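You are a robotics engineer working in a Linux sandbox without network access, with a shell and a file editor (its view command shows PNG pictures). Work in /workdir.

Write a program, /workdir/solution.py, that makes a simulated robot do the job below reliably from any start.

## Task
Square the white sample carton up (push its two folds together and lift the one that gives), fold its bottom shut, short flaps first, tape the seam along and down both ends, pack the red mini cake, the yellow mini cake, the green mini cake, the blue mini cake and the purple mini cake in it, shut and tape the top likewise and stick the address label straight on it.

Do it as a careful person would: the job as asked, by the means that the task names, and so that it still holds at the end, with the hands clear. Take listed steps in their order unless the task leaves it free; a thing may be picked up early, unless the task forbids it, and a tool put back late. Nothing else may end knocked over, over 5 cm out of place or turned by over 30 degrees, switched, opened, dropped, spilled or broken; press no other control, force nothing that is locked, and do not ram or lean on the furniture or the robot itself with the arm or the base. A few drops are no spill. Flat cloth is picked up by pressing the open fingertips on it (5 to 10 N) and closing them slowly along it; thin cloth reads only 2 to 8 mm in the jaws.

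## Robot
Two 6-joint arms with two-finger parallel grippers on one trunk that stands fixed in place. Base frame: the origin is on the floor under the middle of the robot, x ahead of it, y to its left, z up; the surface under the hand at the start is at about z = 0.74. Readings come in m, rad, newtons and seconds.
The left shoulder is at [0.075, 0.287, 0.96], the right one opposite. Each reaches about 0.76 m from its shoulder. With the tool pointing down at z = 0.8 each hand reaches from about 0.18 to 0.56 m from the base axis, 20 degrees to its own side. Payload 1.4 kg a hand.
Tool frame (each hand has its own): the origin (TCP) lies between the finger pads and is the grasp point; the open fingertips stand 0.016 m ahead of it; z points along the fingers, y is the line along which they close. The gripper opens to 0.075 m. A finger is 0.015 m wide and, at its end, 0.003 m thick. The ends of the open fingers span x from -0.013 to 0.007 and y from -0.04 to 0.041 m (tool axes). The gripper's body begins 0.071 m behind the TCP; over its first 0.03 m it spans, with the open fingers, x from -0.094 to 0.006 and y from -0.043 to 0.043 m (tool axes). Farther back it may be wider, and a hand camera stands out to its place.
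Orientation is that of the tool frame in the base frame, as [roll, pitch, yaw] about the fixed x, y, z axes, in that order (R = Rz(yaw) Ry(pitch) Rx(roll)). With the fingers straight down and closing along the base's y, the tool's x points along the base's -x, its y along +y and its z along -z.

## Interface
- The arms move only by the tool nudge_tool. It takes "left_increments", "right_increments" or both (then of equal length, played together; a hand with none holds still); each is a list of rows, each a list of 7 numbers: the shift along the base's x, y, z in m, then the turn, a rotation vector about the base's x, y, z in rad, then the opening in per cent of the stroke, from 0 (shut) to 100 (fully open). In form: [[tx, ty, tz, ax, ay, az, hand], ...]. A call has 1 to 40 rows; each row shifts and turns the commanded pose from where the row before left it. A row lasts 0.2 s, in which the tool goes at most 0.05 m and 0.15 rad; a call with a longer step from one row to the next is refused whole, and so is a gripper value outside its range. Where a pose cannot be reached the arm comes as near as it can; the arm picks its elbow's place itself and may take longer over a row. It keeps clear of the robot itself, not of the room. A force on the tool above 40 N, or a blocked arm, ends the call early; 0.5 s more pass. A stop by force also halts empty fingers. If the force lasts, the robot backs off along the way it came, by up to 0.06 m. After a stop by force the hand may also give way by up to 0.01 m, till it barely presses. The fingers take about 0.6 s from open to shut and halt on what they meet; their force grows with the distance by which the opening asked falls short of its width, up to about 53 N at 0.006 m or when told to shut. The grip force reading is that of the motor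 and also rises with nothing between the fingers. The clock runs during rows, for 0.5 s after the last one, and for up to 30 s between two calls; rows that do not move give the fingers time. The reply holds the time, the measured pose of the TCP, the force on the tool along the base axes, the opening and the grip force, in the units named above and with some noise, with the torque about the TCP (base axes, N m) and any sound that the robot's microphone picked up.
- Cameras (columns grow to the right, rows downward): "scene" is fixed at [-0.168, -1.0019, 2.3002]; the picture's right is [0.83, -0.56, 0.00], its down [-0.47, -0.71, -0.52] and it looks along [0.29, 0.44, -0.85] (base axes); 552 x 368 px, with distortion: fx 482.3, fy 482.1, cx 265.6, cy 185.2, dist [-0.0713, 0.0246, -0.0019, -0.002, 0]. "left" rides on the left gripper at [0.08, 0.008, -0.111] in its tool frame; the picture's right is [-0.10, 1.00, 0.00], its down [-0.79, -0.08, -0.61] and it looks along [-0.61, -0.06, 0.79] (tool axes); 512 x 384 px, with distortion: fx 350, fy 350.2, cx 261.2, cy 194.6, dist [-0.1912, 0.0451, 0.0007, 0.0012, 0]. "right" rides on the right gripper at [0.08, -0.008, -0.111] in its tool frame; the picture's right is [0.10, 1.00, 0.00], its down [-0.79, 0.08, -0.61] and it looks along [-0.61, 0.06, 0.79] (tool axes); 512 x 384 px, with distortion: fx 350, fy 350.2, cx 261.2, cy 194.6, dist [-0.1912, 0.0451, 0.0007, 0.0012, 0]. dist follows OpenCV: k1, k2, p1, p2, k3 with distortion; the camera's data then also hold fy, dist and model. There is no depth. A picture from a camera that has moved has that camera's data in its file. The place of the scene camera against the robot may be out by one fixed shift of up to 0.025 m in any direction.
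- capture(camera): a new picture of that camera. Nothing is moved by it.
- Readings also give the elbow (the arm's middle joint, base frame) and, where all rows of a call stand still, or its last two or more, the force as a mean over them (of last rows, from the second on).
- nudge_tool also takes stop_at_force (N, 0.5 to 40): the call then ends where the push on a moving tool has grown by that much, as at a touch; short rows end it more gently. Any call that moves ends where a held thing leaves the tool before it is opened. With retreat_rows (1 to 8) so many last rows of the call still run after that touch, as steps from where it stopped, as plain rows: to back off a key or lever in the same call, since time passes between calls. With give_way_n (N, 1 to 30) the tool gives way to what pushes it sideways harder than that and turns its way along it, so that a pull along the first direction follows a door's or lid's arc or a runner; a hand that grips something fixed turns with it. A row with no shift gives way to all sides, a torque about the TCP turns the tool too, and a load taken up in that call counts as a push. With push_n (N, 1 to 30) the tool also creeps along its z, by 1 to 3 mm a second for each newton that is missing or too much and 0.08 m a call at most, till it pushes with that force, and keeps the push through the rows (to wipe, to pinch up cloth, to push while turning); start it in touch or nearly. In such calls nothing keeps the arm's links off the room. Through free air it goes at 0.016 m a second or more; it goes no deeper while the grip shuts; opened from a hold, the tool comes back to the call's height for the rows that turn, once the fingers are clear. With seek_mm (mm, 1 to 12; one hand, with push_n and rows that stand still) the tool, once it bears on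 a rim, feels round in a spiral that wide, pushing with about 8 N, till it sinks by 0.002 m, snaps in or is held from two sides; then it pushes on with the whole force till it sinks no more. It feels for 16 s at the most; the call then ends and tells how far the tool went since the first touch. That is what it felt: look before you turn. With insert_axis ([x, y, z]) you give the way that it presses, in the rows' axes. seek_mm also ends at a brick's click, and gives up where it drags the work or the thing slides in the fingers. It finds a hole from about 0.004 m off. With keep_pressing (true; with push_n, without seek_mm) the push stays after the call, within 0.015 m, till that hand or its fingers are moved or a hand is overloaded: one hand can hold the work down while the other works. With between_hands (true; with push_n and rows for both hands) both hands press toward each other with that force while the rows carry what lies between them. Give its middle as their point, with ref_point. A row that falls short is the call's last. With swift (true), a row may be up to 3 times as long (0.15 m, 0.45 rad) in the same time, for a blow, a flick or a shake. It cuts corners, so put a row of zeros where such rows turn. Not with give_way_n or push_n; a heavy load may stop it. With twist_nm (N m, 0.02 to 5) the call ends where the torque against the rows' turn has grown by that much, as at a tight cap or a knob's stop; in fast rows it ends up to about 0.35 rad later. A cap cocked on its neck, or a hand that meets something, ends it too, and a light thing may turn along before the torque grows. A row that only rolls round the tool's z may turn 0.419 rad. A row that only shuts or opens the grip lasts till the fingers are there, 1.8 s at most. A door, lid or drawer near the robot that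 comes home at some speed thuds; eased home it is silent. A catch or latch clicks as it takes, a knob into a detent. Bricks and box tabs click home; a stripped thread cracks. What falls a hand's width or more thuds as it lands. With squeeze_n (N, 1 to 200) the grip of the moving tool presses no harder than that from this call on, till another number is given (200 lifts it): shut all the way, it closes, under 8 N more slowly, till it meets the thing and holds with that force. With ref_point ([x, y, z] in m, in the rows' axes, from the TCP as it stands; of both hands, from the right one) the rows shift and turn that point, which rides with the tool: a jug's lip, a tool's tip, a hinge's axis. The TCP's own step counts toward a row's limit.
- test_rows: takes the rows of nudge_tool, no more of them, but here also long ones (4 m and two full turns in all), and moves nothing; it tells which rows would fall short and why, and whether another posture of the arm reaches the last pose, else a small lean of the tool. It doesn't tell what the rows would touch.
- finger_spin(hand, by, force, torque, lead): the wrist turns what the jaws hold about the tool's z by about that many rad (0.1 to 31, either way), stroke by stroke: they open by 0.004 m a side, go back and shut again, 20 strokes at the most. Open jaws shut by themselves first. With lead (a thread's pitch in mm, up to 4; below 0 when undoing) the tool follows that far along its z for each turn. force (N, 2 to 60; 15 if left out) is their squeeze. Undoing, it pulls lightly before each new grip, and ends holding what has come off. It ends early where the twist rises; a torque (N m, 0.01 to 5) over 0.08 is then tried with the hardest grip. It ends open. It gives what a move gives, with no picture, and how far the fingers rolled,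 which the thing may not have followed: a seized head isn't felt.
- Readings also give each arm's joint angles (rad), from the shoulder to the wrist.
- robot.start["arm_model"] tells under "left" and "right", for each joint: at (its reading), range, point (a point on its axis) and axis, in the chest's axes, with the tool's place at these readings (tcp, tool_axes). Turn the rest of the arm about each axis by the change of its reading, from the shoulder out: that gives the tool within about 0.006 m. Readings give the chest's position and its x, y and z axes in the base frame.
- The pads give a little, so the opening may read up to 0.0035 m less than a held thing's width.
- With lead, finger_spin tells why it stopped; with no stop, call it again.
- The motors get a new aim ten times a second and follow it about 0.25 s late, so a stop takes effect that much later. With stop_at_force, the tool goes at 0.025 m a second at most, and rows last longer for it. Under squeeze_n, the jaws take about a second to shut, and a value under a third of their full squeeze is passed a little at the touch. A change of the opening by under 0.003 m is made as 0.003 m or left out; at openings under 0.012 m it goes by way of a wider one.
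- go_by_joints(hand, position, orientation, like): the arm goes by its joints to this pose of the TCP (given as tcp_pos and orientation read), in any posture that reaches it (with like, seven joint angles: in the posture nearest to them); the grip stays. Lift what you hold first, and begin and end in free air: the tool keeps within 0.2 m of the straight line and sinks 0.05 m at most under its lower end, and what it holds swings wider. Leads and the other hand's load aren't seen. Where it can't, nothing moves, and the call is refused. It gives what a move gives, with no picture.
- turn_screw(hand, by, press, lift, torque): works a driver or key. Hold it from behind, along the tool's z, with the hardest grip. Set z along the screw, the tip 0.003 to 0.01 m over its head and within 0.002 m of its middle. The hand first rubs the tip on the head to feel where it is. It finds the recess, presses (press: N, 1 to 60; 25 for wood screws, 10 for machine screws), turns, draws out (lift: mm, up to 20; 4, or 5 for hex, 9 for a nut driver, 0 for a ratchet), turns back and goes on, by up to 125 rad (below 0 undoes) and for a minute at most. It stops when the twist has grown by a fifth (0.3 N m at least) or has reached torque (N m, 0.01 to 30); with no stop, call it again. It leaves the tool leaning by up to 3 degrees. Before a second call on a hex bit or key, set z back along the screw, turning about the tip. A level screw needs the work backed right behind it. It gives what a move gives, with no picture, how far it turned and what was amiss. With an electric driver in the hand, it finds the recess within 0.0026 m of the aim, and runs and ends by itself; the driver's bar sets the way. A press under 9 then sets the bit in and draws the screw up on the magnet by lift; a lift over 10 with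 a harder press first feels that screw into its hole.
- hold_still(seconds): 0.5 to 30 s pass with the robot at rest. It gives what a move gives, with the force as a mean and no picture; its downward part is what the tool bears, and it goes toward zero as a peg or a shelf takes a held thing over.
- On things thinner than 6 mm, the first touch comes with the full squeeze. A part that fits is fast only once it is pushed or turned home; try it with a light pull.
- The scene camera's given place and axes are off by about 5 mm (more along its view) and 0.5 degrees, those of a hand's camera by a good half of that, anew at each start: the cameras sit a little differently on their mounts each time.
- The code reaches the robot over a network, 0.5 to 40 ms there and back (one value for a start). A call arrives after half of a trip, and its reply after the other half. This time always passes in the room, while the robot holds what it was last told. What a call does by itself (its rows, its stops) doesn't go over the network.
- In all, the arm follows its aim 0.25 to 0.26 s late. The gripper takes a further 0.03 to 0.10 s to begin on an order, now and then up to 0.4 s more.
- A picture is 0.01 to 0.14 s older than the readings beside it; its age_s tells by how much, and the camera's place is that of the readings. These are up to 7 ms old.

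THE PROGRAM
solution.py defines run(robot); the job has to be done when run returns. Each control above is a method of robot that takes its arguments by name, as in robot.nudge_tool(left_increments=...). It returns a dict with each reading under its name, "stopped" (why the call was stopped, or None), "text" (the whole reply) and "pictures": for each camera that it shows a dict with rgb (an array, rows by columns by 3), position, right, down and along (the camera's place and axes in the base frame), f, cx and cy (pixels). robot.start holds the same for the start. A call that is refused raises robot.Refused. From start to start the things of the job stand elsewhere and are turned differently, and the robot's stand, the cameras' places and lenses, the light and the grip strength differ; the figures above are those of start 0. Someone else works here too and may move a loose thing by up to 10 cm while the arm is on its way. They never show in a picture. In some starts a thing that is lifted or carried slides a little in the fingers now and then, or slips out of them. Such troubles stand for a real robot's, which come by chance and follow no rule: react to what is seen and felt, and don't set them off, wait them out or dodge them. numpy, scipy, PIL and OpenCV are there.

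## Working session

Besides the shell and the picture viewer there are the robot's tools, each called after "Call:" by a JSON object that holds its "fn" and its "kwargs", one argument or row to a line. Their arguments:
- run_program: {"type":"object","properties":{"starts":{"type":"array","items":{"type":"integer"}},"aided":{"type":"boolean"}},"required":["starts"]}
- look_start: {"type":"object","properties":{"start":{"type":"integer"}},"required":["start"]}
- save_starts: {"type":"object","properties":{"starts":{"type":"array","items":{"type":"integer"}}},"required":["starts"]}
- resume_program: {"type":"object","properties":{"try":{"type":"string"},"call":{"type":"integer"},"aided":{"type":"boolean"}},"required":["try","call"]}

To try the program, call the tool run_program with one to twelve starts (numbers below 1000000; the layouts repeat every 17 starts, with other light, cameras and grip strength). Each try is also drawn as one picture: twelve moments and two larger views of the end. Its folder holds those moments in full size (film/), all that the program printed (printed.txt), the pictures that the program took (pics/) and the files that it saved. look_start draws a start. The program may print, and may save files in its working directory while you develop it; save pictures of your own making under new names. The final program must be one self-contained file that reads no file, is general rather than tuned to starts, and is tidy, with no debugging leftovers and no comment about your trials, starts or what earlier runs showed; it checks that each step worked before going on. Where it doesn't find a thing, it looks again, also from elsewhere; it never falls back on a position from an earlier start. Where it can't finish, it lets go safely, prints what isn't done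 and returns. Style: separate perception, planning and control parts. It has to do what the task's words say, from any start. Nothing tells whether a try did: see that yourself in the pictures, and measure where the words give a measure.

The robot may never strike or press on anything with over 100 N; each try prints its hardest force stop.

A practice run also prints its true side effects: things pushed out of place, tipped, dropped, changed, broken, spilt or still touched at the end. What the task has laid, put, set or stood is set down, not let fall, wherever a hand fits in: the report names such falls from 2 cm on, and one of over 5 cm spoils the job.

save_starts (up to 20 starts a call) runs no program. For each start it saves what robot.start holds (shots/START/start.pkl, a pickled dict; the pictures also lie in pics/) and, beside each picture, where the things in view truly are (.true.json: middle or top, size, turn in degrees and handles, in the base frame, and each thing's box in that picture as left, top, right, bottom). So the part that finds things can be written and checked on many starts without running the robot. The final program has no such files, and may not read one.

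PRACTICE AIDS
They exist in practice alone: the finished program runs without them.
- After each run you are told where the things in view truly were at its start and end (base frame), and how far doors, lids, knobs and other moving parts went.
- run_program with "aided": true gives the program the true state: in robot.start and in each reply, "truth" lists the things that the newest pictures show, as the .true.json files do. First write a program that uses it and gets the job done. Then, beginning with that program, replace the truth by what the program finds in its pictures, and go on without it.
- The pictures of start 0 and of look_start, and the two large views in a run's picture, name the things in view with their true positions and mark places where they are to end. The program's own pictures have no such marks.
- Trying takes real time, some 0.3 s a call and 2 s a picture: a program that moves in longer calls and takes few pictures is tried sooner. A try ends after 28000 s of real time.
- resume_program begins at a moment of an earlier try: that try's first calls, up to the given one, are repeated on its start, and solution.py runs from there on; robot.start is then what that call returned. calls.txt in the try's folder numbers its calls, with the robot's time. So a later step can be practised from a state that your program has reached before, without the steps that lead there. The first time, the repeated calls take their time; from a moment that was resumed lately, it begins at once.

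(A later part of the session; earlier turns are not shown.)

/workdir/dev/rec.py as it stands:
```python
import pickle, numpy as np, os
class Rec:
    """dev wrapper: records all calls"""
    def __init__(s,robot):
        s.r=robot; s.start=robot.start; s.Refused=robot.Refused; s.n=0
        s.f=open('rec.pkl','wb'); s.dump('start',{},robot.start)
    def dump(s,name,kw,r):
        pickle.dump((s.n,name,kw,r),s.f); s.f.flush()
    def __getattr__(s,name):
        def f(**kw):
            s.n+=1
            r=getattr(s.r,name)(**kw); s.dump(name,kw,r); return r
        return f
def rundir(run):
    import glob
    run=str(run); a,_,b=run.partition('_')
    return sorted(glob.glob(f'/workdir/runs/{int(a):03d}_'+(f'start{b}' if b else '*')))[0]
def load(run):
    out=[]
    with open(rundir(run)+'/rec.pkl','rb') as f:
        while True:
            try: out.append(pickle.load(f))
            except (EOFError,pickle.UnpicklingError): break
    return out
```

View /workdir/tmp/m.png

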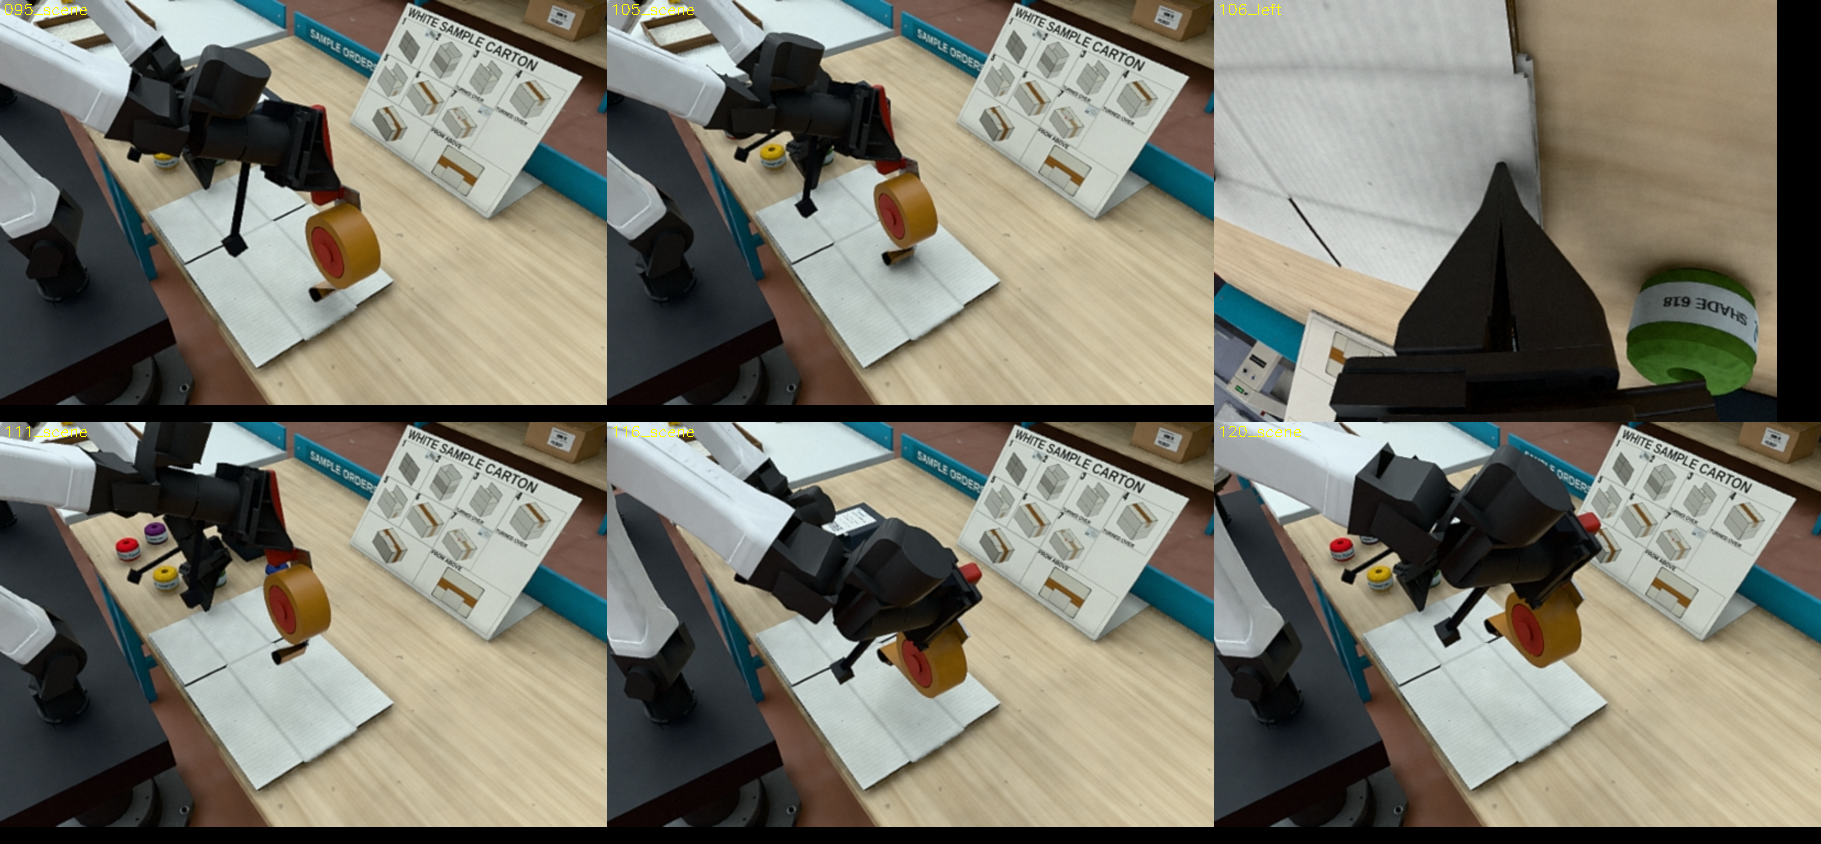

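```bash
cd /workdir; ls dev runs; wc -l dev/*.py
```

```text
dev:
__pycache__
ba.py
cam0.py
control.py
ctl0.py
exp3.py
exp4.py
exp5.py
exp6.py
exp7.py
fitk.py
geometry.py
gunlook.py
kin.py
lab.py
layouts.py
mba.py
mont.py
mosaic.py
old
pick_survey.py
rec.py
sfm.py
stiff.py
stiff2.py
survey.py
views.py

runs:
002_start1
003_start6
004_start6
005_start3
005_start4
006_start10
006_start11
006_start15
006_start3
007_start3
008_start3
009_start3
010_start3
011_start3
012_start3
013_start3
014_start3
015_start3
016_start3
017_start3
   62 dev/ba.py
   29 dev/cam0.py
  166 dev/control.py
   17 dev/ctl0.py
   21 dev/exp3.py
   29 dev/exp4.py
   28 dev/exp5.py
   26 dev/exp6.py
   27 dev/exp7.py
   51 dev/fitk.py
  220 dev/geometry.py
   12 dev/gunlook.py
   70 dev/kin.py
   52 dev/lab.py
   28 dev/layouts.py
   82 dev/mba.py
   14 dev/mont.py
   20 dev/mosaic.py
   59 dev/pick_survey.py
   24 dev/rec.py
   47 dev/sfm.py
   22 dev/stiff.py
   15 dev/stiff2.py
   17 dev/survey.py
  212 dev/views.py
 1350 total
```

```bash
cd /workdir/dev; cat geometry.py control.py
```

```text
import time

import cv2
import numpy as np
from scipy.optimize import least_squares
from scipy.sparse import coo_matrix
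from scipy.sparse.csgraph import connected_components
from scipy.spatial.transform import Rotation

# =====================================================================================
# Geometry and arm kinematics
# =====================================================================================
PI = np.pi
DEG = PI / 180
EX, EY, EZ = np.eye(3)
TABLE_Z = 0.74
SIDE = {"left": 1, "right": -1}
OTHER = {"left": "right", "right": "left"}


class Failure(Exception):
    """A step did not work."""


def vec(*values):
    return np.array(values, float)


def norm(v):
    return float(np.linalg.norm(v))


def unit(v):
    return np.asarray(v, float) / norm(v)


def wrap(angle, period=2 * PI):
    return (angle + period / 2) % period - period / 2


def heading(angle):
    return vec(np.cos(angle), np.sin(angle), 0)


def azimuth(v):
    return float(np.arctan2(v[1], v[0]))


def rx(a):
    c, s = np.cos(a), np.sin(a)
    return np.array([[1, 0, 0], [0, c, -s], [0, s, c]])


def ry(a):
    c, s = np.cos(a), np.sin(a)
    return np.array([[c, 0, s], [0, 1, 0], [-s, 0, c]])


def rz(a):
    c, s = np.cos(a), np.sin(a)
    return np.array([[c, -s, 0], [s, c, 0], [0, 0, 1]])


def expm(v):
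    return cv2.Rodrigues(np.asarray(v, float))[0]


def logm(R):
    return Rotation.from_matrix(R).as_rotvec()


def cross(a, b):
    return vec(a[1] * b[2] - a[2] * b[1], a[2] * b[0] - a[0] * b[2], a[0] * b[1] - a[1] * b[0])


def pose(p=(0, 0, 0), R=None):
    T = np.eye(4)
    T[:3, 3] = p
    if R is not None:
        T[:3, :3] = R
    return T


def inv(T):
    return pose(-T[:3, :3].T @ T[:3, 3], T[:3, :3].T)


def tf(T, points):
    return np.asarray(points, float) @ T[:3, :3].T + T[:3, 3]


def shifted(T, shift):
    return pose(T[:3, 3] + shift, T[:3, :3])


def turned(T, R, about):
    """T turned by R about a fixed point."""
    return pose(about, R) @ pose(-np.asarray(about, float)) @ T


def frame(z, x=None, y=None):
    """Axes with the given z, and with x or y as near as can be to the one given."""
    z = unit(z)
    if x is None:
        x = cross(y, z)
    x = unit(np.asarray(x, float) - z * np.dot(x, z))
    return np.column_stack([x, cross(z, x), z])


def placed(R, point, at):
    """The pose with axes R that brings its own `point` to `at`."""
    return pose(np.asarray(at, float) - R @ np.asarray(point, float), R)


def difference(A, B):
    """Shift and rotation vector that lead from pose A to pose B."""
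    return np.r_[B[:3, 3] - A[:3, 3], logm(B[:3, :3] @ A[:3, :3].T)]


def moved(T, d):
    return pose(T[:3, 3] + d[:3], expm(d[3:]) @ T[:3, :3])


JOINT_LOW = vec(-2.583, -1.535, 0.035, -1.535, 0.035, -2.059)
JOINT_HIGH = vec(3.019, 2.059, 3.054, 1.535, 3.106, 2.059)
ELBOW_STRAIGHT = np.arctan2(0.06, 0.245)
TOOL_AXES = np.array([[0, 0, 1.0], [0, 1, 0], [-1, 0, 0]])
WRIST_TO_TCP = vec(0.044, 0, 0.1663)
FINGERS_DOWN = np.diag([-1.0, 1, -1])


def arm_base(hand):
    return vec(0.06, 0.3 * SIDE[hand], 0.96)


def chain(hand, q):
    """Tool pose, joint places and joint axes of the nominal arm."""
    s = -SIDE[hand]
    R = rz(s * q[0])
    base = arm_base(hand)
    shoulder, pitch_axis = base + R[:, 0] * 0.02, R[:, 1]
    R = R @ ry(q[1])
    elbow = shoulder + R[:, 2] * 0.264
    R = R @ ry(q[2] - PI / 2)
    knuckle = elbow + R @ vec(0.245, 0, 0.06)
    R = R @ ry(q[3])
    wrist, yaw_axis = knuckle + R[:, 0] * 0.074, -s * R[:, 2]
    R = R @ rz(-s * (q[4] - PI / 2)) @ rx(s * q[5]) @ TOOL_AXES
    return (pose(wrist + R @ WRIST_TO_TCP, R), np.array([base, shoulder, elbow, knuckle, wrist, wrist]),
            np.array([s * EZ, pitch_axis, pitch_axis, pitch_axis, yaw_axis, s * R[:, 2]]))


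def forward(hand, q):
    return chain(hand, q)[0]


def inverse(hand, T):
    """Joint angles for a tool pose (elbow up), or None beyond reach."""
    s = -SIDE[hand]
    w = T[:3, 3] - T[:3, :3] @ WRIST_TO_TCP - arm_base(hand)
    swing = azimuth(w)
    M = rz(-swing) @ T[:3, :3] @ TOOL_AXES.T
    yaw = np.arcsin(min(1, max(-1, M[1, 0])))
    pitch = wrap(np.arctan2(-M[2, 0], M[0, 0]) - PI / 2) + PI / 2
    N = rz(-yaw) @ ry(-pitch) @ M
    r, h = np.hypot(w[0], w[1]) - 0.02 - 0.074 * np.cos(pitch), w[2] + 0.074 * np.sin(pitch)
    upper, fore = 0.264, np.hypot(0.245, 0.06)
    c = (r * r + h * h - upper ** 2 - fore ** 2) / (2 * upper * fore)
    if abs(c) > 1:
        return None
    bend = np.arccos(c)
    shoulder = np.arctan2(r, h) - np.arctan2(fore * np.sin(bend), upper + fore * np.cos(bend))
    elbow = bend + ELBOW_STRAIGHT
    return vec(s * swing, shoulder, elbow, pitch - shoulder - elbow + PI / 2, PI / 2 - s * yaw,
               s * np.arctan2(N[2, 1], N[1, 1]))


def joint_margin(q):
    """How far (rad) a posture is from the joints' ends and from the stretched elbow."""
    if q is None:
        return -3.0
    return min((q - JOINT_LOW).min(), (JOINT_HIGH - q).min(), 0.6 * (q[2] - ELBOW_STRAIGHT - 0.2))


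class ArmModel:
    """How the true arm differs from its readings: joint zeros, base, camera mount and sag."""
    SPREAD = np.r_[vec(0.4, 0.7, 0.7, 2.5, 2, 2) * DEG, [0.012] * 3, vec(1, 1.5, 0.7) * DEG, [0.003] * 3, [0.3 * DEG] * 3]
    FLEX = vec(0, 0.05, 0.02, 0.5, 0.8, 0.5) * DEG
    PLAY = vec(0, 0, 0, 0.13, 0.07, 0) * DEG

    def __init__(self, hand, errors=None):
        self.hand = hand
        self.errors = np.zeros(18) if errors is None else errors
        self.zeros = self.errors[:6]
        self.base = shifted(turned(np.eye(4), expm(self.errors[9:12]), arm_base(hand)), self.errors[6:9])
        self.mount = pose(self.errors[12:15], expm(self.errors[15:]))
        self.load = (0.0, vec(0, 0, 0))

    def sag(self, q):
        T, places, axes = chain(self.hand, q)
        centres = np.array([(places[1] + places[2]) / 2, (places[2] + places[3]) / 2, (places[3] + places[4]) / 2,
                            tf(T, (-0.044, 0, -0.17)), tf(T, (-0.035, 0, -0.11)), tf(T, self.load[1])])
        weights = 9.81 * vec(1.3, 0.9, 0.4, 0.35, 0.65, self.load[0])
        torque = np.zeros(6)
        for j in range(1, 6):
            lever = weights[j - 1:] @ (centres[j - 1:] - places[j])
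            torque[j] = lever[0] * axes[j, 1] - lever[1] * axes[j, 0]
        return self.FLEX * torque + self.PLAY * np.tanh(torque / 0.03)

    def true_pose(self, q, sag=None):
        return self.base @ forward(self.hand, q + self.zeros + (self.sag(q) if sag is None else sag))

    def joints_for(self, T):
        """The joint readings at which the tool truly is at T, or None beyond reach."""
        q = inverse(self.hand, inv(self.base) @ T)
        return None if q is None else q - self.zeros - self.sag(q - self.zeros)

    def margin(self, T):
        q = inverse(self.hand, inv(self.base) @ T)
        return joint_margin(None if q is None else q - self.zeros)
from views import *


# =====================================================================================
# Control: moving the arms
# =====================================================================================
STROKE = 0.075
TIP = vec(0, 0, 0.016)
STIFFNESS = vec(80, 80, 80, 10, 10, 10)


class Step:
    """A true pose of the tool, the force that it is to exert there at one of its points, and its opening."""

    def __init__(self, T, force=(0, 0, 0), at=TIP, opening=None, torque=(0, 0, 0)):
        self.T, self.opening = T, opening
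        self.wrench = np.r_[force, cross(T[:3, :3] @ at, force) + torque]

    def toward(self, other, part):
        step = Step(moved(self.T, difference(self.T, other.T) * part), opening=self.opening + (other.opening - self.opening) * part)
        step.wrench = self.wrench + (other.wrench - self.wrench) * part
        return step


def jacobian(hand, q):
    T, places, axes = chain(hand, q)
    return np.c_[np.cross(axes, T[:3, 3] - places), axes].T


class Arms:
    """Both arms, moved in true coordinates through their calibrated models."""

    def __init__(self, robot):
        self.robot = robot
        self.reading = robot.start
        self.model = {hand: ArmModel(hand) for hand in SIDE}
        self.aim, self.goal = {}, {}
        for hand in SIDE:
            self.stay(hand, STROKE)

    def stay(self, hand, opening=None):
        """Take the place where the hand has got to as its aim."""
        self.aim[hand] = self.read_pose(hand)
        self.goal[hand] = Step(self.where(hand), opening=self.goal[hand].opening if opening is None else opening)

    def adopt(self, models):
        self.model = models
        for hand in SIDE:
            self.goal[hand].T = models[hand].true_pose(inverse(hand, self.aim[hand]))

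    def joints(self, hand):
        return np.delete(np.array(self.reading[hand + "_joint angles"], float), 2)

    def read_pose(self, hand):
        return pose(self.reading[hand + "_tcp_pos"], Rotation.from_euler("xyz", self.reading[hand + "_orientation"]).as_matrix())

    def where(self, hand):
        """The true pose of the tool."""
        return self.model[hand].true_pose(self.joints(hand))

    def aimed(self, hand):
        return self.goal[hand].T

    def width(self, hand):
        return self.reading[hand + "_grip_width"]

    def force(self, hand):
        return np.array(self.reading[hand + "_contact_force"], float)

    def pushing(self, hand, at=TIP):
        """The force that the tool exerts at one of its points, judged by how far the joints have given way."""
        q = self.joints(hand)
        J, T, (mass, centre) = jacobian(hand, q), forward(hand, q), self.model[hand].load
        torques = STIFFNESS * (inverse(hand, self.aim[hand]) - q) - J.T @ Step(T, 9.81 * mass * EZ, centre).wrench
        J = J[:3] + np.cross(J[3:].T, T[:3, :3] @ at).T
        friction = vec(0.5, 0.8, 0.8, 0.2, 0.12, 0.12)
        return np.linalg.lstsq(J.T / friction[:, None], torques / friction, rcond=None)[0]

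    def look(self, camera):
        picture = self.robot.capture(camera=camera)["pictures"][camera]
        return View(picture, camera, self.joints(camera), self.model[camera]) if camera in SIDE else View(picture)

    def command_for(self, hand, step):
        q = self.model[hand].joints_for(step.T)
        if q is None or min((q - JOINT_LOW).min(), (JOINT_HIGH - q).min()) < -0.01:
            raise Failure("a pose is beyond the reach of the %s arm" % hand)
        mass, centre = self.model[hand].load
        q = q + jacobian(hand, q).T @ (step.wrench + Step(step.T, 9.81 * mass * EZ, centre).wrench) / STIFFNESS
        return forward(hand, np.clip(q, JOINT_LOW + 0.002, JOINT_HIGH - 0.002))

    def play(self, steps, **options):
        """Send equally long lists of steps, one per hand. Returns why the motion was cut short, or None."""
        commands = {hand: [self.command_for(hand, step) for step in steps[hand]] for hand in steps}
        for first in range(0, max(map(len, steps.values())), 40):
            arguments = dict(options)
            for hand in steps:
                rows = arguments[hand + "_increments"] = []
                for T, step in zip(commands[hand][first:first + 40], steps[hand][first:]):
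                    rows.append(difference(self.aim[hand], T).tolist() + [100 * min(1, max(0, step.opening / STROKE))])
                    self.aim[hand], self.goal[hand] = T, step
            self.reading = self.robot.nudge_tool(**arguments)
            reason = self.reading["stopped"] or ("out of reach" if "out of reach" in self.reading["text"] else None)
            if reason:
                for hand in steps:
                    self.stay(hand)
                return reason
        return None

    def follow(self, paths, speed=0.12, turn=0.5, rest=0, **options):
        """Lead each hand through its poses or steps, all hands in step, at up to speed (m/s) and turn (rad/s)."""
        count = max(map(len, paths.values()))
        paths = {hand: [self.goal[hand]] + [s if isinstance(s, Step) else Step(s) for s in list(path) + [path[-1]] * (count - len(path))]
                 for hand, path in paths.items()}
        seconds = np.full(count, 1e-6)
        for hand, path in paths.items():
            for k, (a, b) in enumerate(zip(path, path[1:])):
                b.opening = a.opening if b.opening is None else b.opening
                d, sent = difference(a.T, b.T), difference(self.command_for(hand, a), self.command_for(hand, b))
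                seconds[k] = max(seconds[k], norm(d[:3]) / speed, norm(d[3:]) / turn, norm(sent[:3]) / 0.21, norm(sent[3:]) / 0.64,
                                 norm(b.wrench[:3] - a.wrench[:3]) / 15, abs(b.opening - a.opening) / 0.125)
        clock = np.r_[0, np.cumsum(seconds)]
        rows = int(np.ceil(clock[-1] / 0.2))
        places = np.interp(np.r_[np.arange(1, rows + 1) / rows, [1] * rest] * clock[-1], clock, np.arange(count + 1))
        return self.play({hand: [path[k].toward(path[k + 1], place - k) for place in places for k in [min(int(place), count - 1)]]
                          for hand, path in paths.items()}, **options)

    def go(self, hand, *path, **options):
        return self.follow({hand: path}, **options)

    def swing(self, routes, opening=None, speed=0.21, turn=0.64):
        """Move by the joints through lists of postures, both hands at once."""
        paths = {}
        for hand, postures in routes.items():
            postures = [self.model[hand].joints_for(self.aimed(hand))] + list(postures)
            knots = np.r_[0, np.cumsum([np.abs(b - a).max() + 1e-9 for a, b in zip(postures, postures[1:])])]
            along = np.array([np.interp(np.linspace(0, knots[-1], 41)[1:], knots, joint) for joint in np.transpose(postures)]).T
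            start, end = self.goal[hand].opening, (opening or {}).get(hand, self.goal[hand].opening)
            paths[hand] = [Step(self.model[hand].true_pose(q), opening=start + (end - start) * (k + 1) / 40) for k, q in enumerate(along)]
        return self.follow(paths, speed, turn)

    def jump(self, hand, q):
        """A quick move of an empty hand through free air."""
        T = forward(hand, q)
        self.reading = self.robot.go_by_joints(hand=hand, position=T[:3, 3].tolist(), like=np.insert(q, 2, 0).tolist(),
                                               orientation=Rotation.from_matrix(T[:3, :3]).as_euler("xyz").tolist())
        self.aim[hand], self.goal[hand] = T, Step(self.model[hand].true_pose(q), opening=self.goal[hand].opening)
        if self.reading["stopped"]:
            self.stay(hand)
        return self.reading["stopped"]

    def grip(self, hand, opening, rows=3, **options):
        step = self.goal[hand].toward(self.goal[hand], 0)
        step.opening = opening
        return self.play({hand: [step] * rows}, **options)

    def rest(self, seconds=0.5):
        self.reading = self.robot.hold_still(seconds=seconds)

    def settle(self, targets, tolerance=0.0015, tries=3):
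        """Make up for the joints' friction till the tools truly stand at their targets."""
        for _ in range(tries):
            errors = {hand: difference(self.where(hand), T) for hand, T in targets.items()}
            off = {hand: d for hand, d in errors.items() if norm(d[:3]) > tolerance or norm(d[3:]) > 10 * tolerance}
            if not off:
                break
            self.follow({hand: [moved(self.aimed(hand), 0.8 * d)] for hand, d in off.items()})
```

```bash
cd /workdir/dev; cat lab.py exp6.py exp7.py survey.py views.py
```

```text
"""dev harness: recording, truth, checkpoints"""
import pickle, json, os, sys, traceback
from survey import *
from rec import Rec, rundir, load
np.set_printoptions(precision=3,suppress=True,linewidth=200)
LOG=[None]
def log(*a):
    if LOG[0] is None: LOG[0]=open('log.txt','w')
    print(*a,file=LOG[0],flush=True)
class Lab(Rec):
    def __init__(s,robot):
        s.truth={}; s.cakes=[]; super().__init__(robot)
    def dump(s,name,kw,r):
        super().dump(name,kw,r)
        for l in r.get('text','').split('\n'):
            if not l.startswith(('left_','right_','time','chest','taken')) and 'joints allow' not in l: log('TEXT',s.n,l)
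        ck=[t for t in r.get('truth',[]) if t['name']=='mini cake']
        if ck: s.cakes=ck
        s.now={t['name'].replace('white sample ','').replace('carton ',''):t for t in r.get('truth',[])}
        s.truth.update(s.now)
    def angles(s):
        return ' '.join('%s=%.1f'%(''.join(w[0] if w!='back' else 'k' for w in k.split()),t['now']) for k,t in sorted(s.now.items()) if 'now' in t and (t['now']!=0 or 'wall' in k))
    def state(s):
        c=s.now.get('carton',{})
        return '[%d] %s %s yaw %s tilt %s'%(s.n,s.angles(),c.get('centre'),c.get('yaw'),c.get('tilt'))
def save(name,arms,**extra):
    r=arms.robot
    pickle.dump(dict(n=r.n,model=arms.model,aim=arms.aim,goal=arms.goal,truth=r.truth,cakes=r.cakes,reading={k:v for k,v in arms.reading.items() if k!='pictures'},extra=extra),open('ck_%s.pkl'%name,'wb'))
    print('ck',name,r.n); log('ck',name,r.n)
def restore(robot,run,name):
    r=Lab(robot)
    if name=='survey':
        a=Arms(r); v,sc,m=pickle.load(open(rundir(run)+'/survey.pkl','rb')); a.aim={h:forward(h,PARK[h]) for h in SIDE}; a.adopt(m); r.n=51
        for _,_,_,x in load(run)[:53]:
            r.truth.update({t['name'].replace('white sample ','').replace('carton ',''):t for t in x.get('truth',[])})
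        return r,a,{}
    d=pickle.load(open(rundir(run)+'/ck_%s.pkl'%name,'rb'))
    class Stub: start=d['reading']
    a=Arms(Stub); a.robot=r; a.model,a.aim,a.goal=d['model'],d['aim'],d['goal']; r.n=d['n']; r.truth={**d['truth'],**r.truth}; r.cakes=d['cakes']
    return r,a,d['extra']
def tip(T): return tf(T,TIP)
def camera_pose(arms,hand,eye,target,up):
    """tool pose that puts the camera at eye looking at target"""
    s=SIDE[hand]; C=pose((.08,.008*s,-.111),frame(vec(-.61,-.06*s,.79),x=vec(-.1*s,1,0)))
    return pose(eye,frame(np.asarray(target)-eye,y=up))@inv(C)
def aim_camera(arms,hand,eye,target):
    c=[camera_pose(arms,hand,np.asarray(eye,float),np.asarray(target,float),expm(unit(np.asarray(target)-eye)*a)@vec(.3,.2,1)) for a in np.arange(0,6.28,.2)]
    T=max(c,key=arms.model[hand].margin); return T,arms.model[hand].margin(T)
def shot(arms,hand,eye,target,views):
    T,m=aim_camera(arms,hand,eye,target)
    if m<.02: log('no view',eye,m); return
    arms.jump(hand,arms.model[hand].joints_for(T)); arms.rest(); views.append(arms.look(hand)); pickle.dump(views,open('views.pkl','wb'))
from lab import *
def grasp(phi,at=(-.188,.032,-.007)): return pose(at,frame(vec(np.sin(phi),0,-np.cos(phi)),x=EX))
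def upright(p,s,lean):
    h=np.cos(lean)*s+np.sin(lean)*EZ
    return pose(p,frame(cross(EZ,s),x=-h))
def run(robot):
    r,arms,_=restore(robot,'6_3','survey'); views=[]
    g=r.truth['red tape gun']; G=pose(g['centre'],rz(g['yaw']*DEG))@pose((.1415,-.0505,0))
    H=grasp(25*DEG); T=G@H; com=tf(inv(H),(-.125,.045,0)); m=arms.model['right']
    def show(tag):
        W=arms.where('right')@inv(H); g=r.now.get('red tape gun',{})
        log(tag,r.n,'pred',tf(W,(-.1415,.0505,0)),'true',g.get('centre'),g.get('yaw'),g.get('tilt'),g.get('handles'),'predh',tf(W,(-.235,.032,0)),'w',arms.width('right'),arms.pushing('right',com).round(1),arms.force('right'),arms.reading['right_torque'])
    arms.swing({'right':[m.joints_for(shifted(T,.09*EZ))]},opening={'right':.05}); arms.look('scene')
    arms.go('right',T); arms.settle({'right':T}); show('at'); views.append(arms.look('right'))
    arms.grip('right',0,5); show('shut')
    for z in (.02,.05,.08): arms.go('right',shifted(T,z*EZ),speed=.05); show(z)
    arms.go('right',shifted(T,.06*EZ),speed=.05); show(z)
    arms.look('scene'); views.append(arms.look('right')); show('seen')
    save('held',arms)
    m.load=(.35,com)
    U=upright(vec(.46,-.42,.83),EY,75*DEG)@H
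    arms.go('right',shifted(T,.14*EZ)); show('up')
    arms.swing({'right':[m.joints_for(U)]},speed=.12,turn=.4); arms.look('scene'); show('upright')
    shot(arms,'left',vec(.42,-.05,1.02),vec(.44,-.42,.95),views); show('seen')
    shot(arms,'left',vec(.22,-.1,1.05),vec(.44,-.42,.95),views)
    save('upright',arms)
from exp6 import *
def run(robot):
    r,arms,_=restore(robot,'16_3','upright'); views=[]
    H=grasp(25*DEG); com=tf(inv(H),(-.125,.045,0)); m=arms.model['right']; m.load=(.42,com); RP=inv(H)[:3,3]
    def show(tag):
        W=arms.where('right')@inv(H); g=r.now.get('red tape gun',{}); c=r.now.get('left wall',{})
        log(tag,r.n,'roller',W[:3,3],'lean %.0f'%(np.arctan2(-W[2,0],-W[1,0])/DEG),'err',tf(W,(-.1415,.0505,0))-g.get('centre',np.nan),'push',arms.pushing('right',RP).round(1),c.get('centre'),[k for k in r.now if 'tape' in k and 'gun' not in k])
    def S(y,z,lean,F=(0,0,0)): return Step(upright(vec(.40,y,z),EY,lean*DEG)@H,F,RP)
    L=placed(frame(vec(.3,-.5,-1),x=-EX),TIP,(.37,-.12,.749))
    arms.jump('left',arms.model['left'].joints_for(shifted(L,.08*EZ)))
    arms.go('left',Step(shifted(L,.02*EZ),opening=0),Step(L,-10*EZ))
    arms.go('right',S(-.47,.79,70)); arms.look('scene'); show('over')
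    z=.7655
    arms.go('right',S(-.47,z,70),speed=.04); show('touch')
    arms.go('right',S(-.47,z,70,-6*EZ)); show('press')
    for y in np.arange(-.455,-.34,.02):
        arms.go('right',S(y,z,70,-6*EZ),speed=.04); show(round(y,3))
    arms.look('scene'); arms.look('left'); save('laid',arms)
    for dz in (0,.02,.04,.06):
        arms.go('right',S(y,z+dz,70),speed=.04); show(('lift',dz))
    arms.look('scene')
    for lean in (85,100,115):
        arms.go('right',S(y,z+dz,lean),speed=.04); show(('lean',lean))
    arms.look('scene')
    for dz in (.08,.1,.13):
        arms.go('right',S(y,z+dz,lean),speed=.04); show(('lift',dz))
    arms.look('scene')
from control import *
SURVEY = {
    "left": [(-0.4, -0.4, 2.1, 1.3, 1.3, -1.6), (0.8, 0.1, 2.1, 1.1, 2.4, -1.0), (0.6, 0.3, 1.4, 1.2, 1.8, -0.8),
             (0.6, 0.1, 1.6, 1.0, 1.6, 0.4), (0.4, -0.4, 2.3, 0.4, 1.2, 1.7), (0.2, 0.0, 2.2, 0.3, 0.8, 1.4),
             (0.2, 0.4, 1.7, 1.3, 0.8, 1.6), (0.0, 0.0, 1.5, 1.4, 1.57, 0.0)],
    "right": [(0.7, -0.1, 2.2, 0.5, 2.4, -0.9), (0.0, -0.2, 2.2, 0.7, 2.3, -1.8), (-0.8, 0.4, 1.4, 1.3, 1.6, -1.1),
              (-0.8, 0.0, 2.1, 0.9, 0.9, 1.4), (-0.3, 0.0, 1.7, 1.3, 1.8, 1.6), (0.4, 0.2, 1.3, 1.4, 1.5, 1.5),
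              (0.2, 0.3, 1.9, 0.8, 0.8, 1.8), (0.0, -0.1, 1.5, 1.3, 1.57, 0.0)]}
PARK = {"left": vec(-0.5, -0.3, 1.7, 1.3, 1.57, 0), "right": vec(-0.7, -0.3, 1.7, 1.3, 1.57, 0)}
def survey(arms):
    views=[]
    arms.swing({h:[PARK[h]] for h in SIDE})
    for hand in SIDE:
        for q in SURVEY[hand]:
            arms.jump(hand,vec(*q)); arms.rest(); views.append(arms.look(hand))
        arms.jump(hand,PARK[hand])
    return views
from geometry import *


# =====================================================================================
# Perception: pictures and self-calibration
# =====================================================================================
class View:
    """A picture together with the place of its camera."""

    def __init__(self, picture, hand=None, joints=None, model=None):
        self.rgb = picture["rgb"]
        self.K = np.array([[picture["f"], 0, picture["cx"]], [0, picture.get("fy", picture["f"]), picture["cy"]], [0, 0, 1]])
        self.dist = np.array(picture.get("dist", np.zeros(5)), float)
        self.hand, self.joints = hand, joints
        self.T = pose(picture["position"], frame(picture["along"], x=picture["right"]))
        if hand:
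            self.in_tool = inv(forward(hand, joints)) @ self.T
            self.sag = model.sag(joints)
            self.T = self.pose_under(model)

    def pose_under(self, model):
        return model.true_pose(self.joints, self.sag) @ self.in_tool @ model.mount

    @property
    def eye(self):
        return self.T[:3, 3]

    def project(self, points):
        """Pixels of points; those behind or far beside the camera land outside the picture."""
        c = tf(inv(self.T), points)
        depth = np.maximum(c[..., 2], 1e-6)
        x, y = c[..., 0] / depth, c[..., 1] / depth
        r2 = x * x + y * y
        k1, k2, p1, p2, _ = self.dist
        k = 1 + k1 * r2 + k2 * r2 * r2
        uv = np.stack([self.K[0, 0] * (x * k + 2 * p1 * x * y + p2 * (r2 + 2 * x * x)) + self.K[0, 2],
                       self.K[1, 1] * (y * k + p1 * (r2 + 2 * y * y) + 2 * p2 * x * y) + self.K[1, 2]], -1)
        return np.where((r2 > 2)[..., None], -1000.0, uv)

    def shows(self, uv, border=3):
        height, width = self.rgb.shape[:2]
        return (uv[..., 0] > border) & (uv[..., 0] < width - 1 - border) & (uv[..., 1] > border) & (uv[..., 1] < height - 1 - border)

    def directions(self, uv):
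        """Undistorted image-plane coordinates of pixels."""
        return cv2.undistortPointsIter(np.asarray(uv, float).reshape(-1, 1, 2), self.K, self.dist, None, None,
                                       (3, 20, 1e-6)).reshape(-1, 2)

    def rays(self, uv):
        xy = self.directions(uv)
        return np.c_[xy, np.ones(len(xy))] @ self.T[:3, :3].T

    def at_height(self, uv, z):
        rays = self.rays(uv)
        return self.eye + rays * ((z - self.eye[2]) / rays[:, 2])[:, None]

    def sample(self, image, uv):
        """Image values at pixels given as an array of shape (rows, columns, 2)."""
        uv = uv.astype(np.float32)
        return cv2.remap(image, uv[..., 0], uv[..., 1], cv2.INTER_LINEAR)

    def not_dark(self):
        """Pixels well clear of the black gripper and of the picture's border."""
        value = cv2.blur(self.rgb.max(2), (3, 3))
        mask = np.pad((value > 0.45 * np.percentile(value, 80))[1:-1, 1:-1], 1)
        return cv2.erode(mask.astype(np.uint8), np.ones((9, 9), np.uint8))


def plane_grid(T, x_range, y_range, step):
    """Points of a rectangle in the xy plane of pose T; rows run along x, columns along y."""
    X, Y = np.meshgrid(np.arange(*x_range, step), np.arange(*y_range, step), indexing="ij")
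    return tf(T, np.stack([X, Y, 0 * X], -1))


def table_features(view):
    """Specks and grain of the table top, found in the picture as it would look from straight above."""
    grid = plane_grid(pose((0, 0, TABLE_Z + 0.005)), (0.15, 0.9), (-0.85, 0.45), 0.001)
    uv = view.project(grid)
    near = np.linalg.norm(grid - view.eye, axis=-1) < min(0.68, 2.1 * (view.eye[2] - TABLE_Z))
    weight = ((view.sample(view.not_dark().astype(np.float32), uv) > 0.99) & near).astype(np.float32)
    grey = view.sample(np.log(cv2.cvtColor(view.rgb, cv2.COLOR_RGB2GRAY).astype(np.float32) + 10), uv)

    def smooth(sigma):
        return cv2.GaussianBlur(grey * weight, (0, 0), sigma) / (cv2.GaussianBlur(weight, (0, 0), sigma) + 1e-6)

    texture = (128 + 110 * np.tanh((smooth(1) - smooth(8)) * weight / 0.08)).astype(np.uint8)
    sift = cv2.SIFT_create(contrastThreshold=0.02, edgeThreshold=8)
    found = sift.detect(texture, cv2.erode(weight.astype(np.uint8), np.ones((9, 9), np.uint8)))
    spots = sorted({(round(k.pt[0], 2), round(k.pt[1], 2)) for k in found if k.size < 12})
    if len(spots) < 20:
        return None
    keys, descriptors = sift.compute(texture, [cv2.KeyPoint(x, y, 7, 0) for x, y in spots])
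    points = grid[0, 0] + 0.001 * np.array([(k.pt[1], k.pt[0], 0) for k in keys])
    pixels = view.project(points)
    colour = view.sample(cv2.blur(view.rgb, (7, 7)).astype(np.float32), pixels[:, None])[:, 0] + 1
    return dict(points=points.astype(np.float32), xy=view.directions(pixels), descriptors=descriptors,
                warmth=np.log(colour[:, 0] / colour[:, 2]))


def match_features(a, b):
    """Index pairs of the features that two views share."""
    cost = (a["descriptors"] ** 2).sum(1)[:, None] + (b["descriptors"] ** 2).sum(1) - 2 * a["descriptors"] @ b["descriptors"].T
    for k in (0, 1):
        cost[np.abs(a["points"][:, k, None] - b["points"][:, k]) > 0.08] = 1e9
    i, j = np.arange(len(cost)), cost.argmin(1)
    best, mutual = cost[i, j], cost.argmin(0)[j] == i
    cost[i, j] = 1e9
    keep = mutual & (best < 0.64 * cost.min(1)) & (best < 1e8)
    i, j = i[keep], j[keep]
    if len(i) >= 10:
        _, inliers = cv2.findHomography(a["points"][i, :2] * 1000, b["points"][j, :2] * 1000, cv2.RANSAC, 4.0)
        if inliers is not None and inliers.sum() >= 10:
            return i[inliers.ravel() > 0], j[inliers.ravel() > 0]
    return i[:0], j[:0]


def feature_tracks(views):
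    """Observations (view, point, direction) of points seen more than once, their rough places, and which are wood."""
    features = {k: f for k, f in enumerate(map(table_features, views)) if f}
    offsets = dict(zip(features, np.cumsum([0] + [len(f["xy"]) for f in features.values()])))
    links = [np.stack([offsets[a] + i, offsets[b] + j]) for a in features for b in features if a < b
             for i, j in [match_features(features[a], features[b])]]
    links = np.concatenate(links, 1)
    seen_in = np.concatenate([np.full(len(f["xy"]), k) for k, f in features.items()])
    xy, places, warmth = (np.concatenate([f[name] for f in features.values()]) for name in ("xy", "points", "warmth"))
    _, label = connected_components(coo_matrix((np.ones(links.shape[1]), links), shape=(len(xy),) * 2), directed=False)
    count, view_count = np.bincount(label), np.bincount(np.unique(label * 100 + seen_in) // 100)
    keep = (count[label] >= 2) & (view_count[label] == count[label])
    seen_in, xy, places, warmth = seen_in[keep], xy[keep], places[keep], warmth[keep]
    point = np.unique(label[keep], return_inverse=True)[1]
    wood = np.zeros(len(point))
    for hand in SIDE:
        own = np.array([v.hand == hand for v in views])[seen_in]
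        if own.sum() < 200:
            raise Failure("the %s camera shows too little of the table" % hand)
        low, high = np.percentile(warmth[own], (3, 90))
        wood[own] = np.abs(warmth[own] - np.median(warmth[own & (warmth > (low + high) / 2)])) < 0.12
    count = np.bincount(point)
    places = np.stack([np.bincount(point, places[:, k]) / count for k in range(3)], 1)
    return seen_in, point, xy, places, np.bincount(point, wood) / count > 0.7


def skew(v):
    zero = 0 * v[:, 0]
    return np.array([[zero, -v[:, 2], v[:, 1]], [v[:, 2], zero, -v[:, 0]], [-v[:, 1], v[:, 0], zero]]).transpose(2, 0, 1)


def summed(index, values, size):
    total = np.zeros(size + values.shape[1:])
    np.add.at(total, index, values)
    return total


def calibrate(views, tracks=None):
    """Bundle adjustment of both arms' errors from views of the table. Returns the models and the misfit (px)."""
    seen_in, point, xy, places, wood = tracks or feature_tracks(views)
    n, m = len(views), len(places)
    spread = np.tile(ArmModel.SPREAD, 2)
    slack = np.tile(np.r_[[0.0003] * 3, [0.0012] * 3], n)

    def models_of(errors):
        return {hand: ArmModel(hand, errors[18 * k:18 * k + 18]) for k, hand in enumerate(SIDE)}

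    def cameras(errors):
        models = models_of(errors)
        return [v.pose_under(models[v.hand]) for v in views]

    def tool_offsets(errors):
        models = models_of(errors)
        return np.concatenate([models[v.hand].true_pose(v.joints, v.sag)[:3, 3] - forward(v.hand, v.joints)[:3, 3]
                               for v in views]) / 0.012

    errors, play = np.zeros(36), np.zeros(6 * n)
    for step in range(18):
        ideal, offsets = cameras(errors), tool_offsets(errors)
        if step % 6 == 0:
            nearby = [errors + e for e in np.eye(36) * 1e-5]
            by_error = np.array([np.concatenate([difference(A, B) for A, B in zip(ideal, cameras(e))]) for e in nearby]).T / 1e-5
            by_all = np.c_[by_error, np.eye(6 * n)]
            by_offset = np.c_[np.array([tool_offsets(e) - offsets for e in nearby]).T / 1e-5, np.zeros((3 * n, 6 * n))]
        T = np.array([moved(A, d) for A, d in zip(ideal, play.reshape(n, 6))])[seen_in]
        ray = places[point] - T[:, :3, 3]
        local = np.einsum("nji,nj->ni", T[:, :3, :3], ray)
        residual = (local[:, :2] / local[:, 2:] - xy) * 350
        by_point = np.zeros((len(ray), 2, 3))
        by_point[:, 0, 0] = by_point[:, 1, 1] = 350 / local[:, 2]
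        by_point[:, :, 2] = -350 * local[:, :2] / local[:, 2:] ** 2
        by_point = by_point @ T[:, :3, :3].transpose(0, 2, 1)
        J = np.concatenate([-by_point, by_point @ skew(ray), by_point, residual[:, :, None]], 2)
        misfit = np.linalg.norm(residual, axis=1)
        N = J.transpose(0, 2, 1) @ J / (0.8 ** 2 * (1 + (misfit / max(0.6, 20 * 0.6 ** step)) ** 2))[:, None, None]
        per_view, per_point = summed(seen_in, N[:, :6], (n,)), summed(point, N[:, 6:9], (m,))
        height = places[:, 2] - TABLE_Z
        flatness = np.where(wood, 1 / (0.001 ** 2 * (1 + (height / max(0.0015, 0.03 * 0.65 ** step)) ** 2)), 1 / 0.03 ** 2)
        per_point[:, 2, 8] += flatness
        per_point[:, 2, 9] += flatness * height
        V = np.linalg.inv(per_point[:, :, 6:9] + 100 * np.eye(3))
        W = summed((seen_in, point), N[:, :6, 6:9], (n, m)).transpose(0, 2, 1, 3).reshape(6 * n, m, 3)
        Y = np.einsum("anj,njk->ank", W, V).reshape(6 * n, -1)
        A = -Y @ W.reshape(6 * n, -1).T
        for k in range(n):
            A[6 * k:6 * k + 6, 6 * k:6 * k + 6] += per_view[k, :, :6]
        gradient = per_view[:, :, 9].ravel() - Y @ per_point[:, :, 9].ravel()
        prior = 1 / np.r_[spread, slack] ** 2
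        change = -np.linalg.solve(by_all.T @ A @ by_all + by_offset.T @ by_offset + np.diag(prior),
                                  by_all.T @ gradient + by_offset.T @ offsets + prior * np.r_[errors, play])
        errors, play = errors + change[:36], play + change[36:]
        places = places - np.einsum("njk,nk->nj", V, per_point[:, :, 9] + np.einsum("anj,a->nj", W, by_all @ change))
    models = models_of(errors)
    for view, d in zip(views, play.reshape(n, 6)):
        view.T = moved(view.pose_under(models[view.hand]), d)
    return models, float(np.median(misfit))
```

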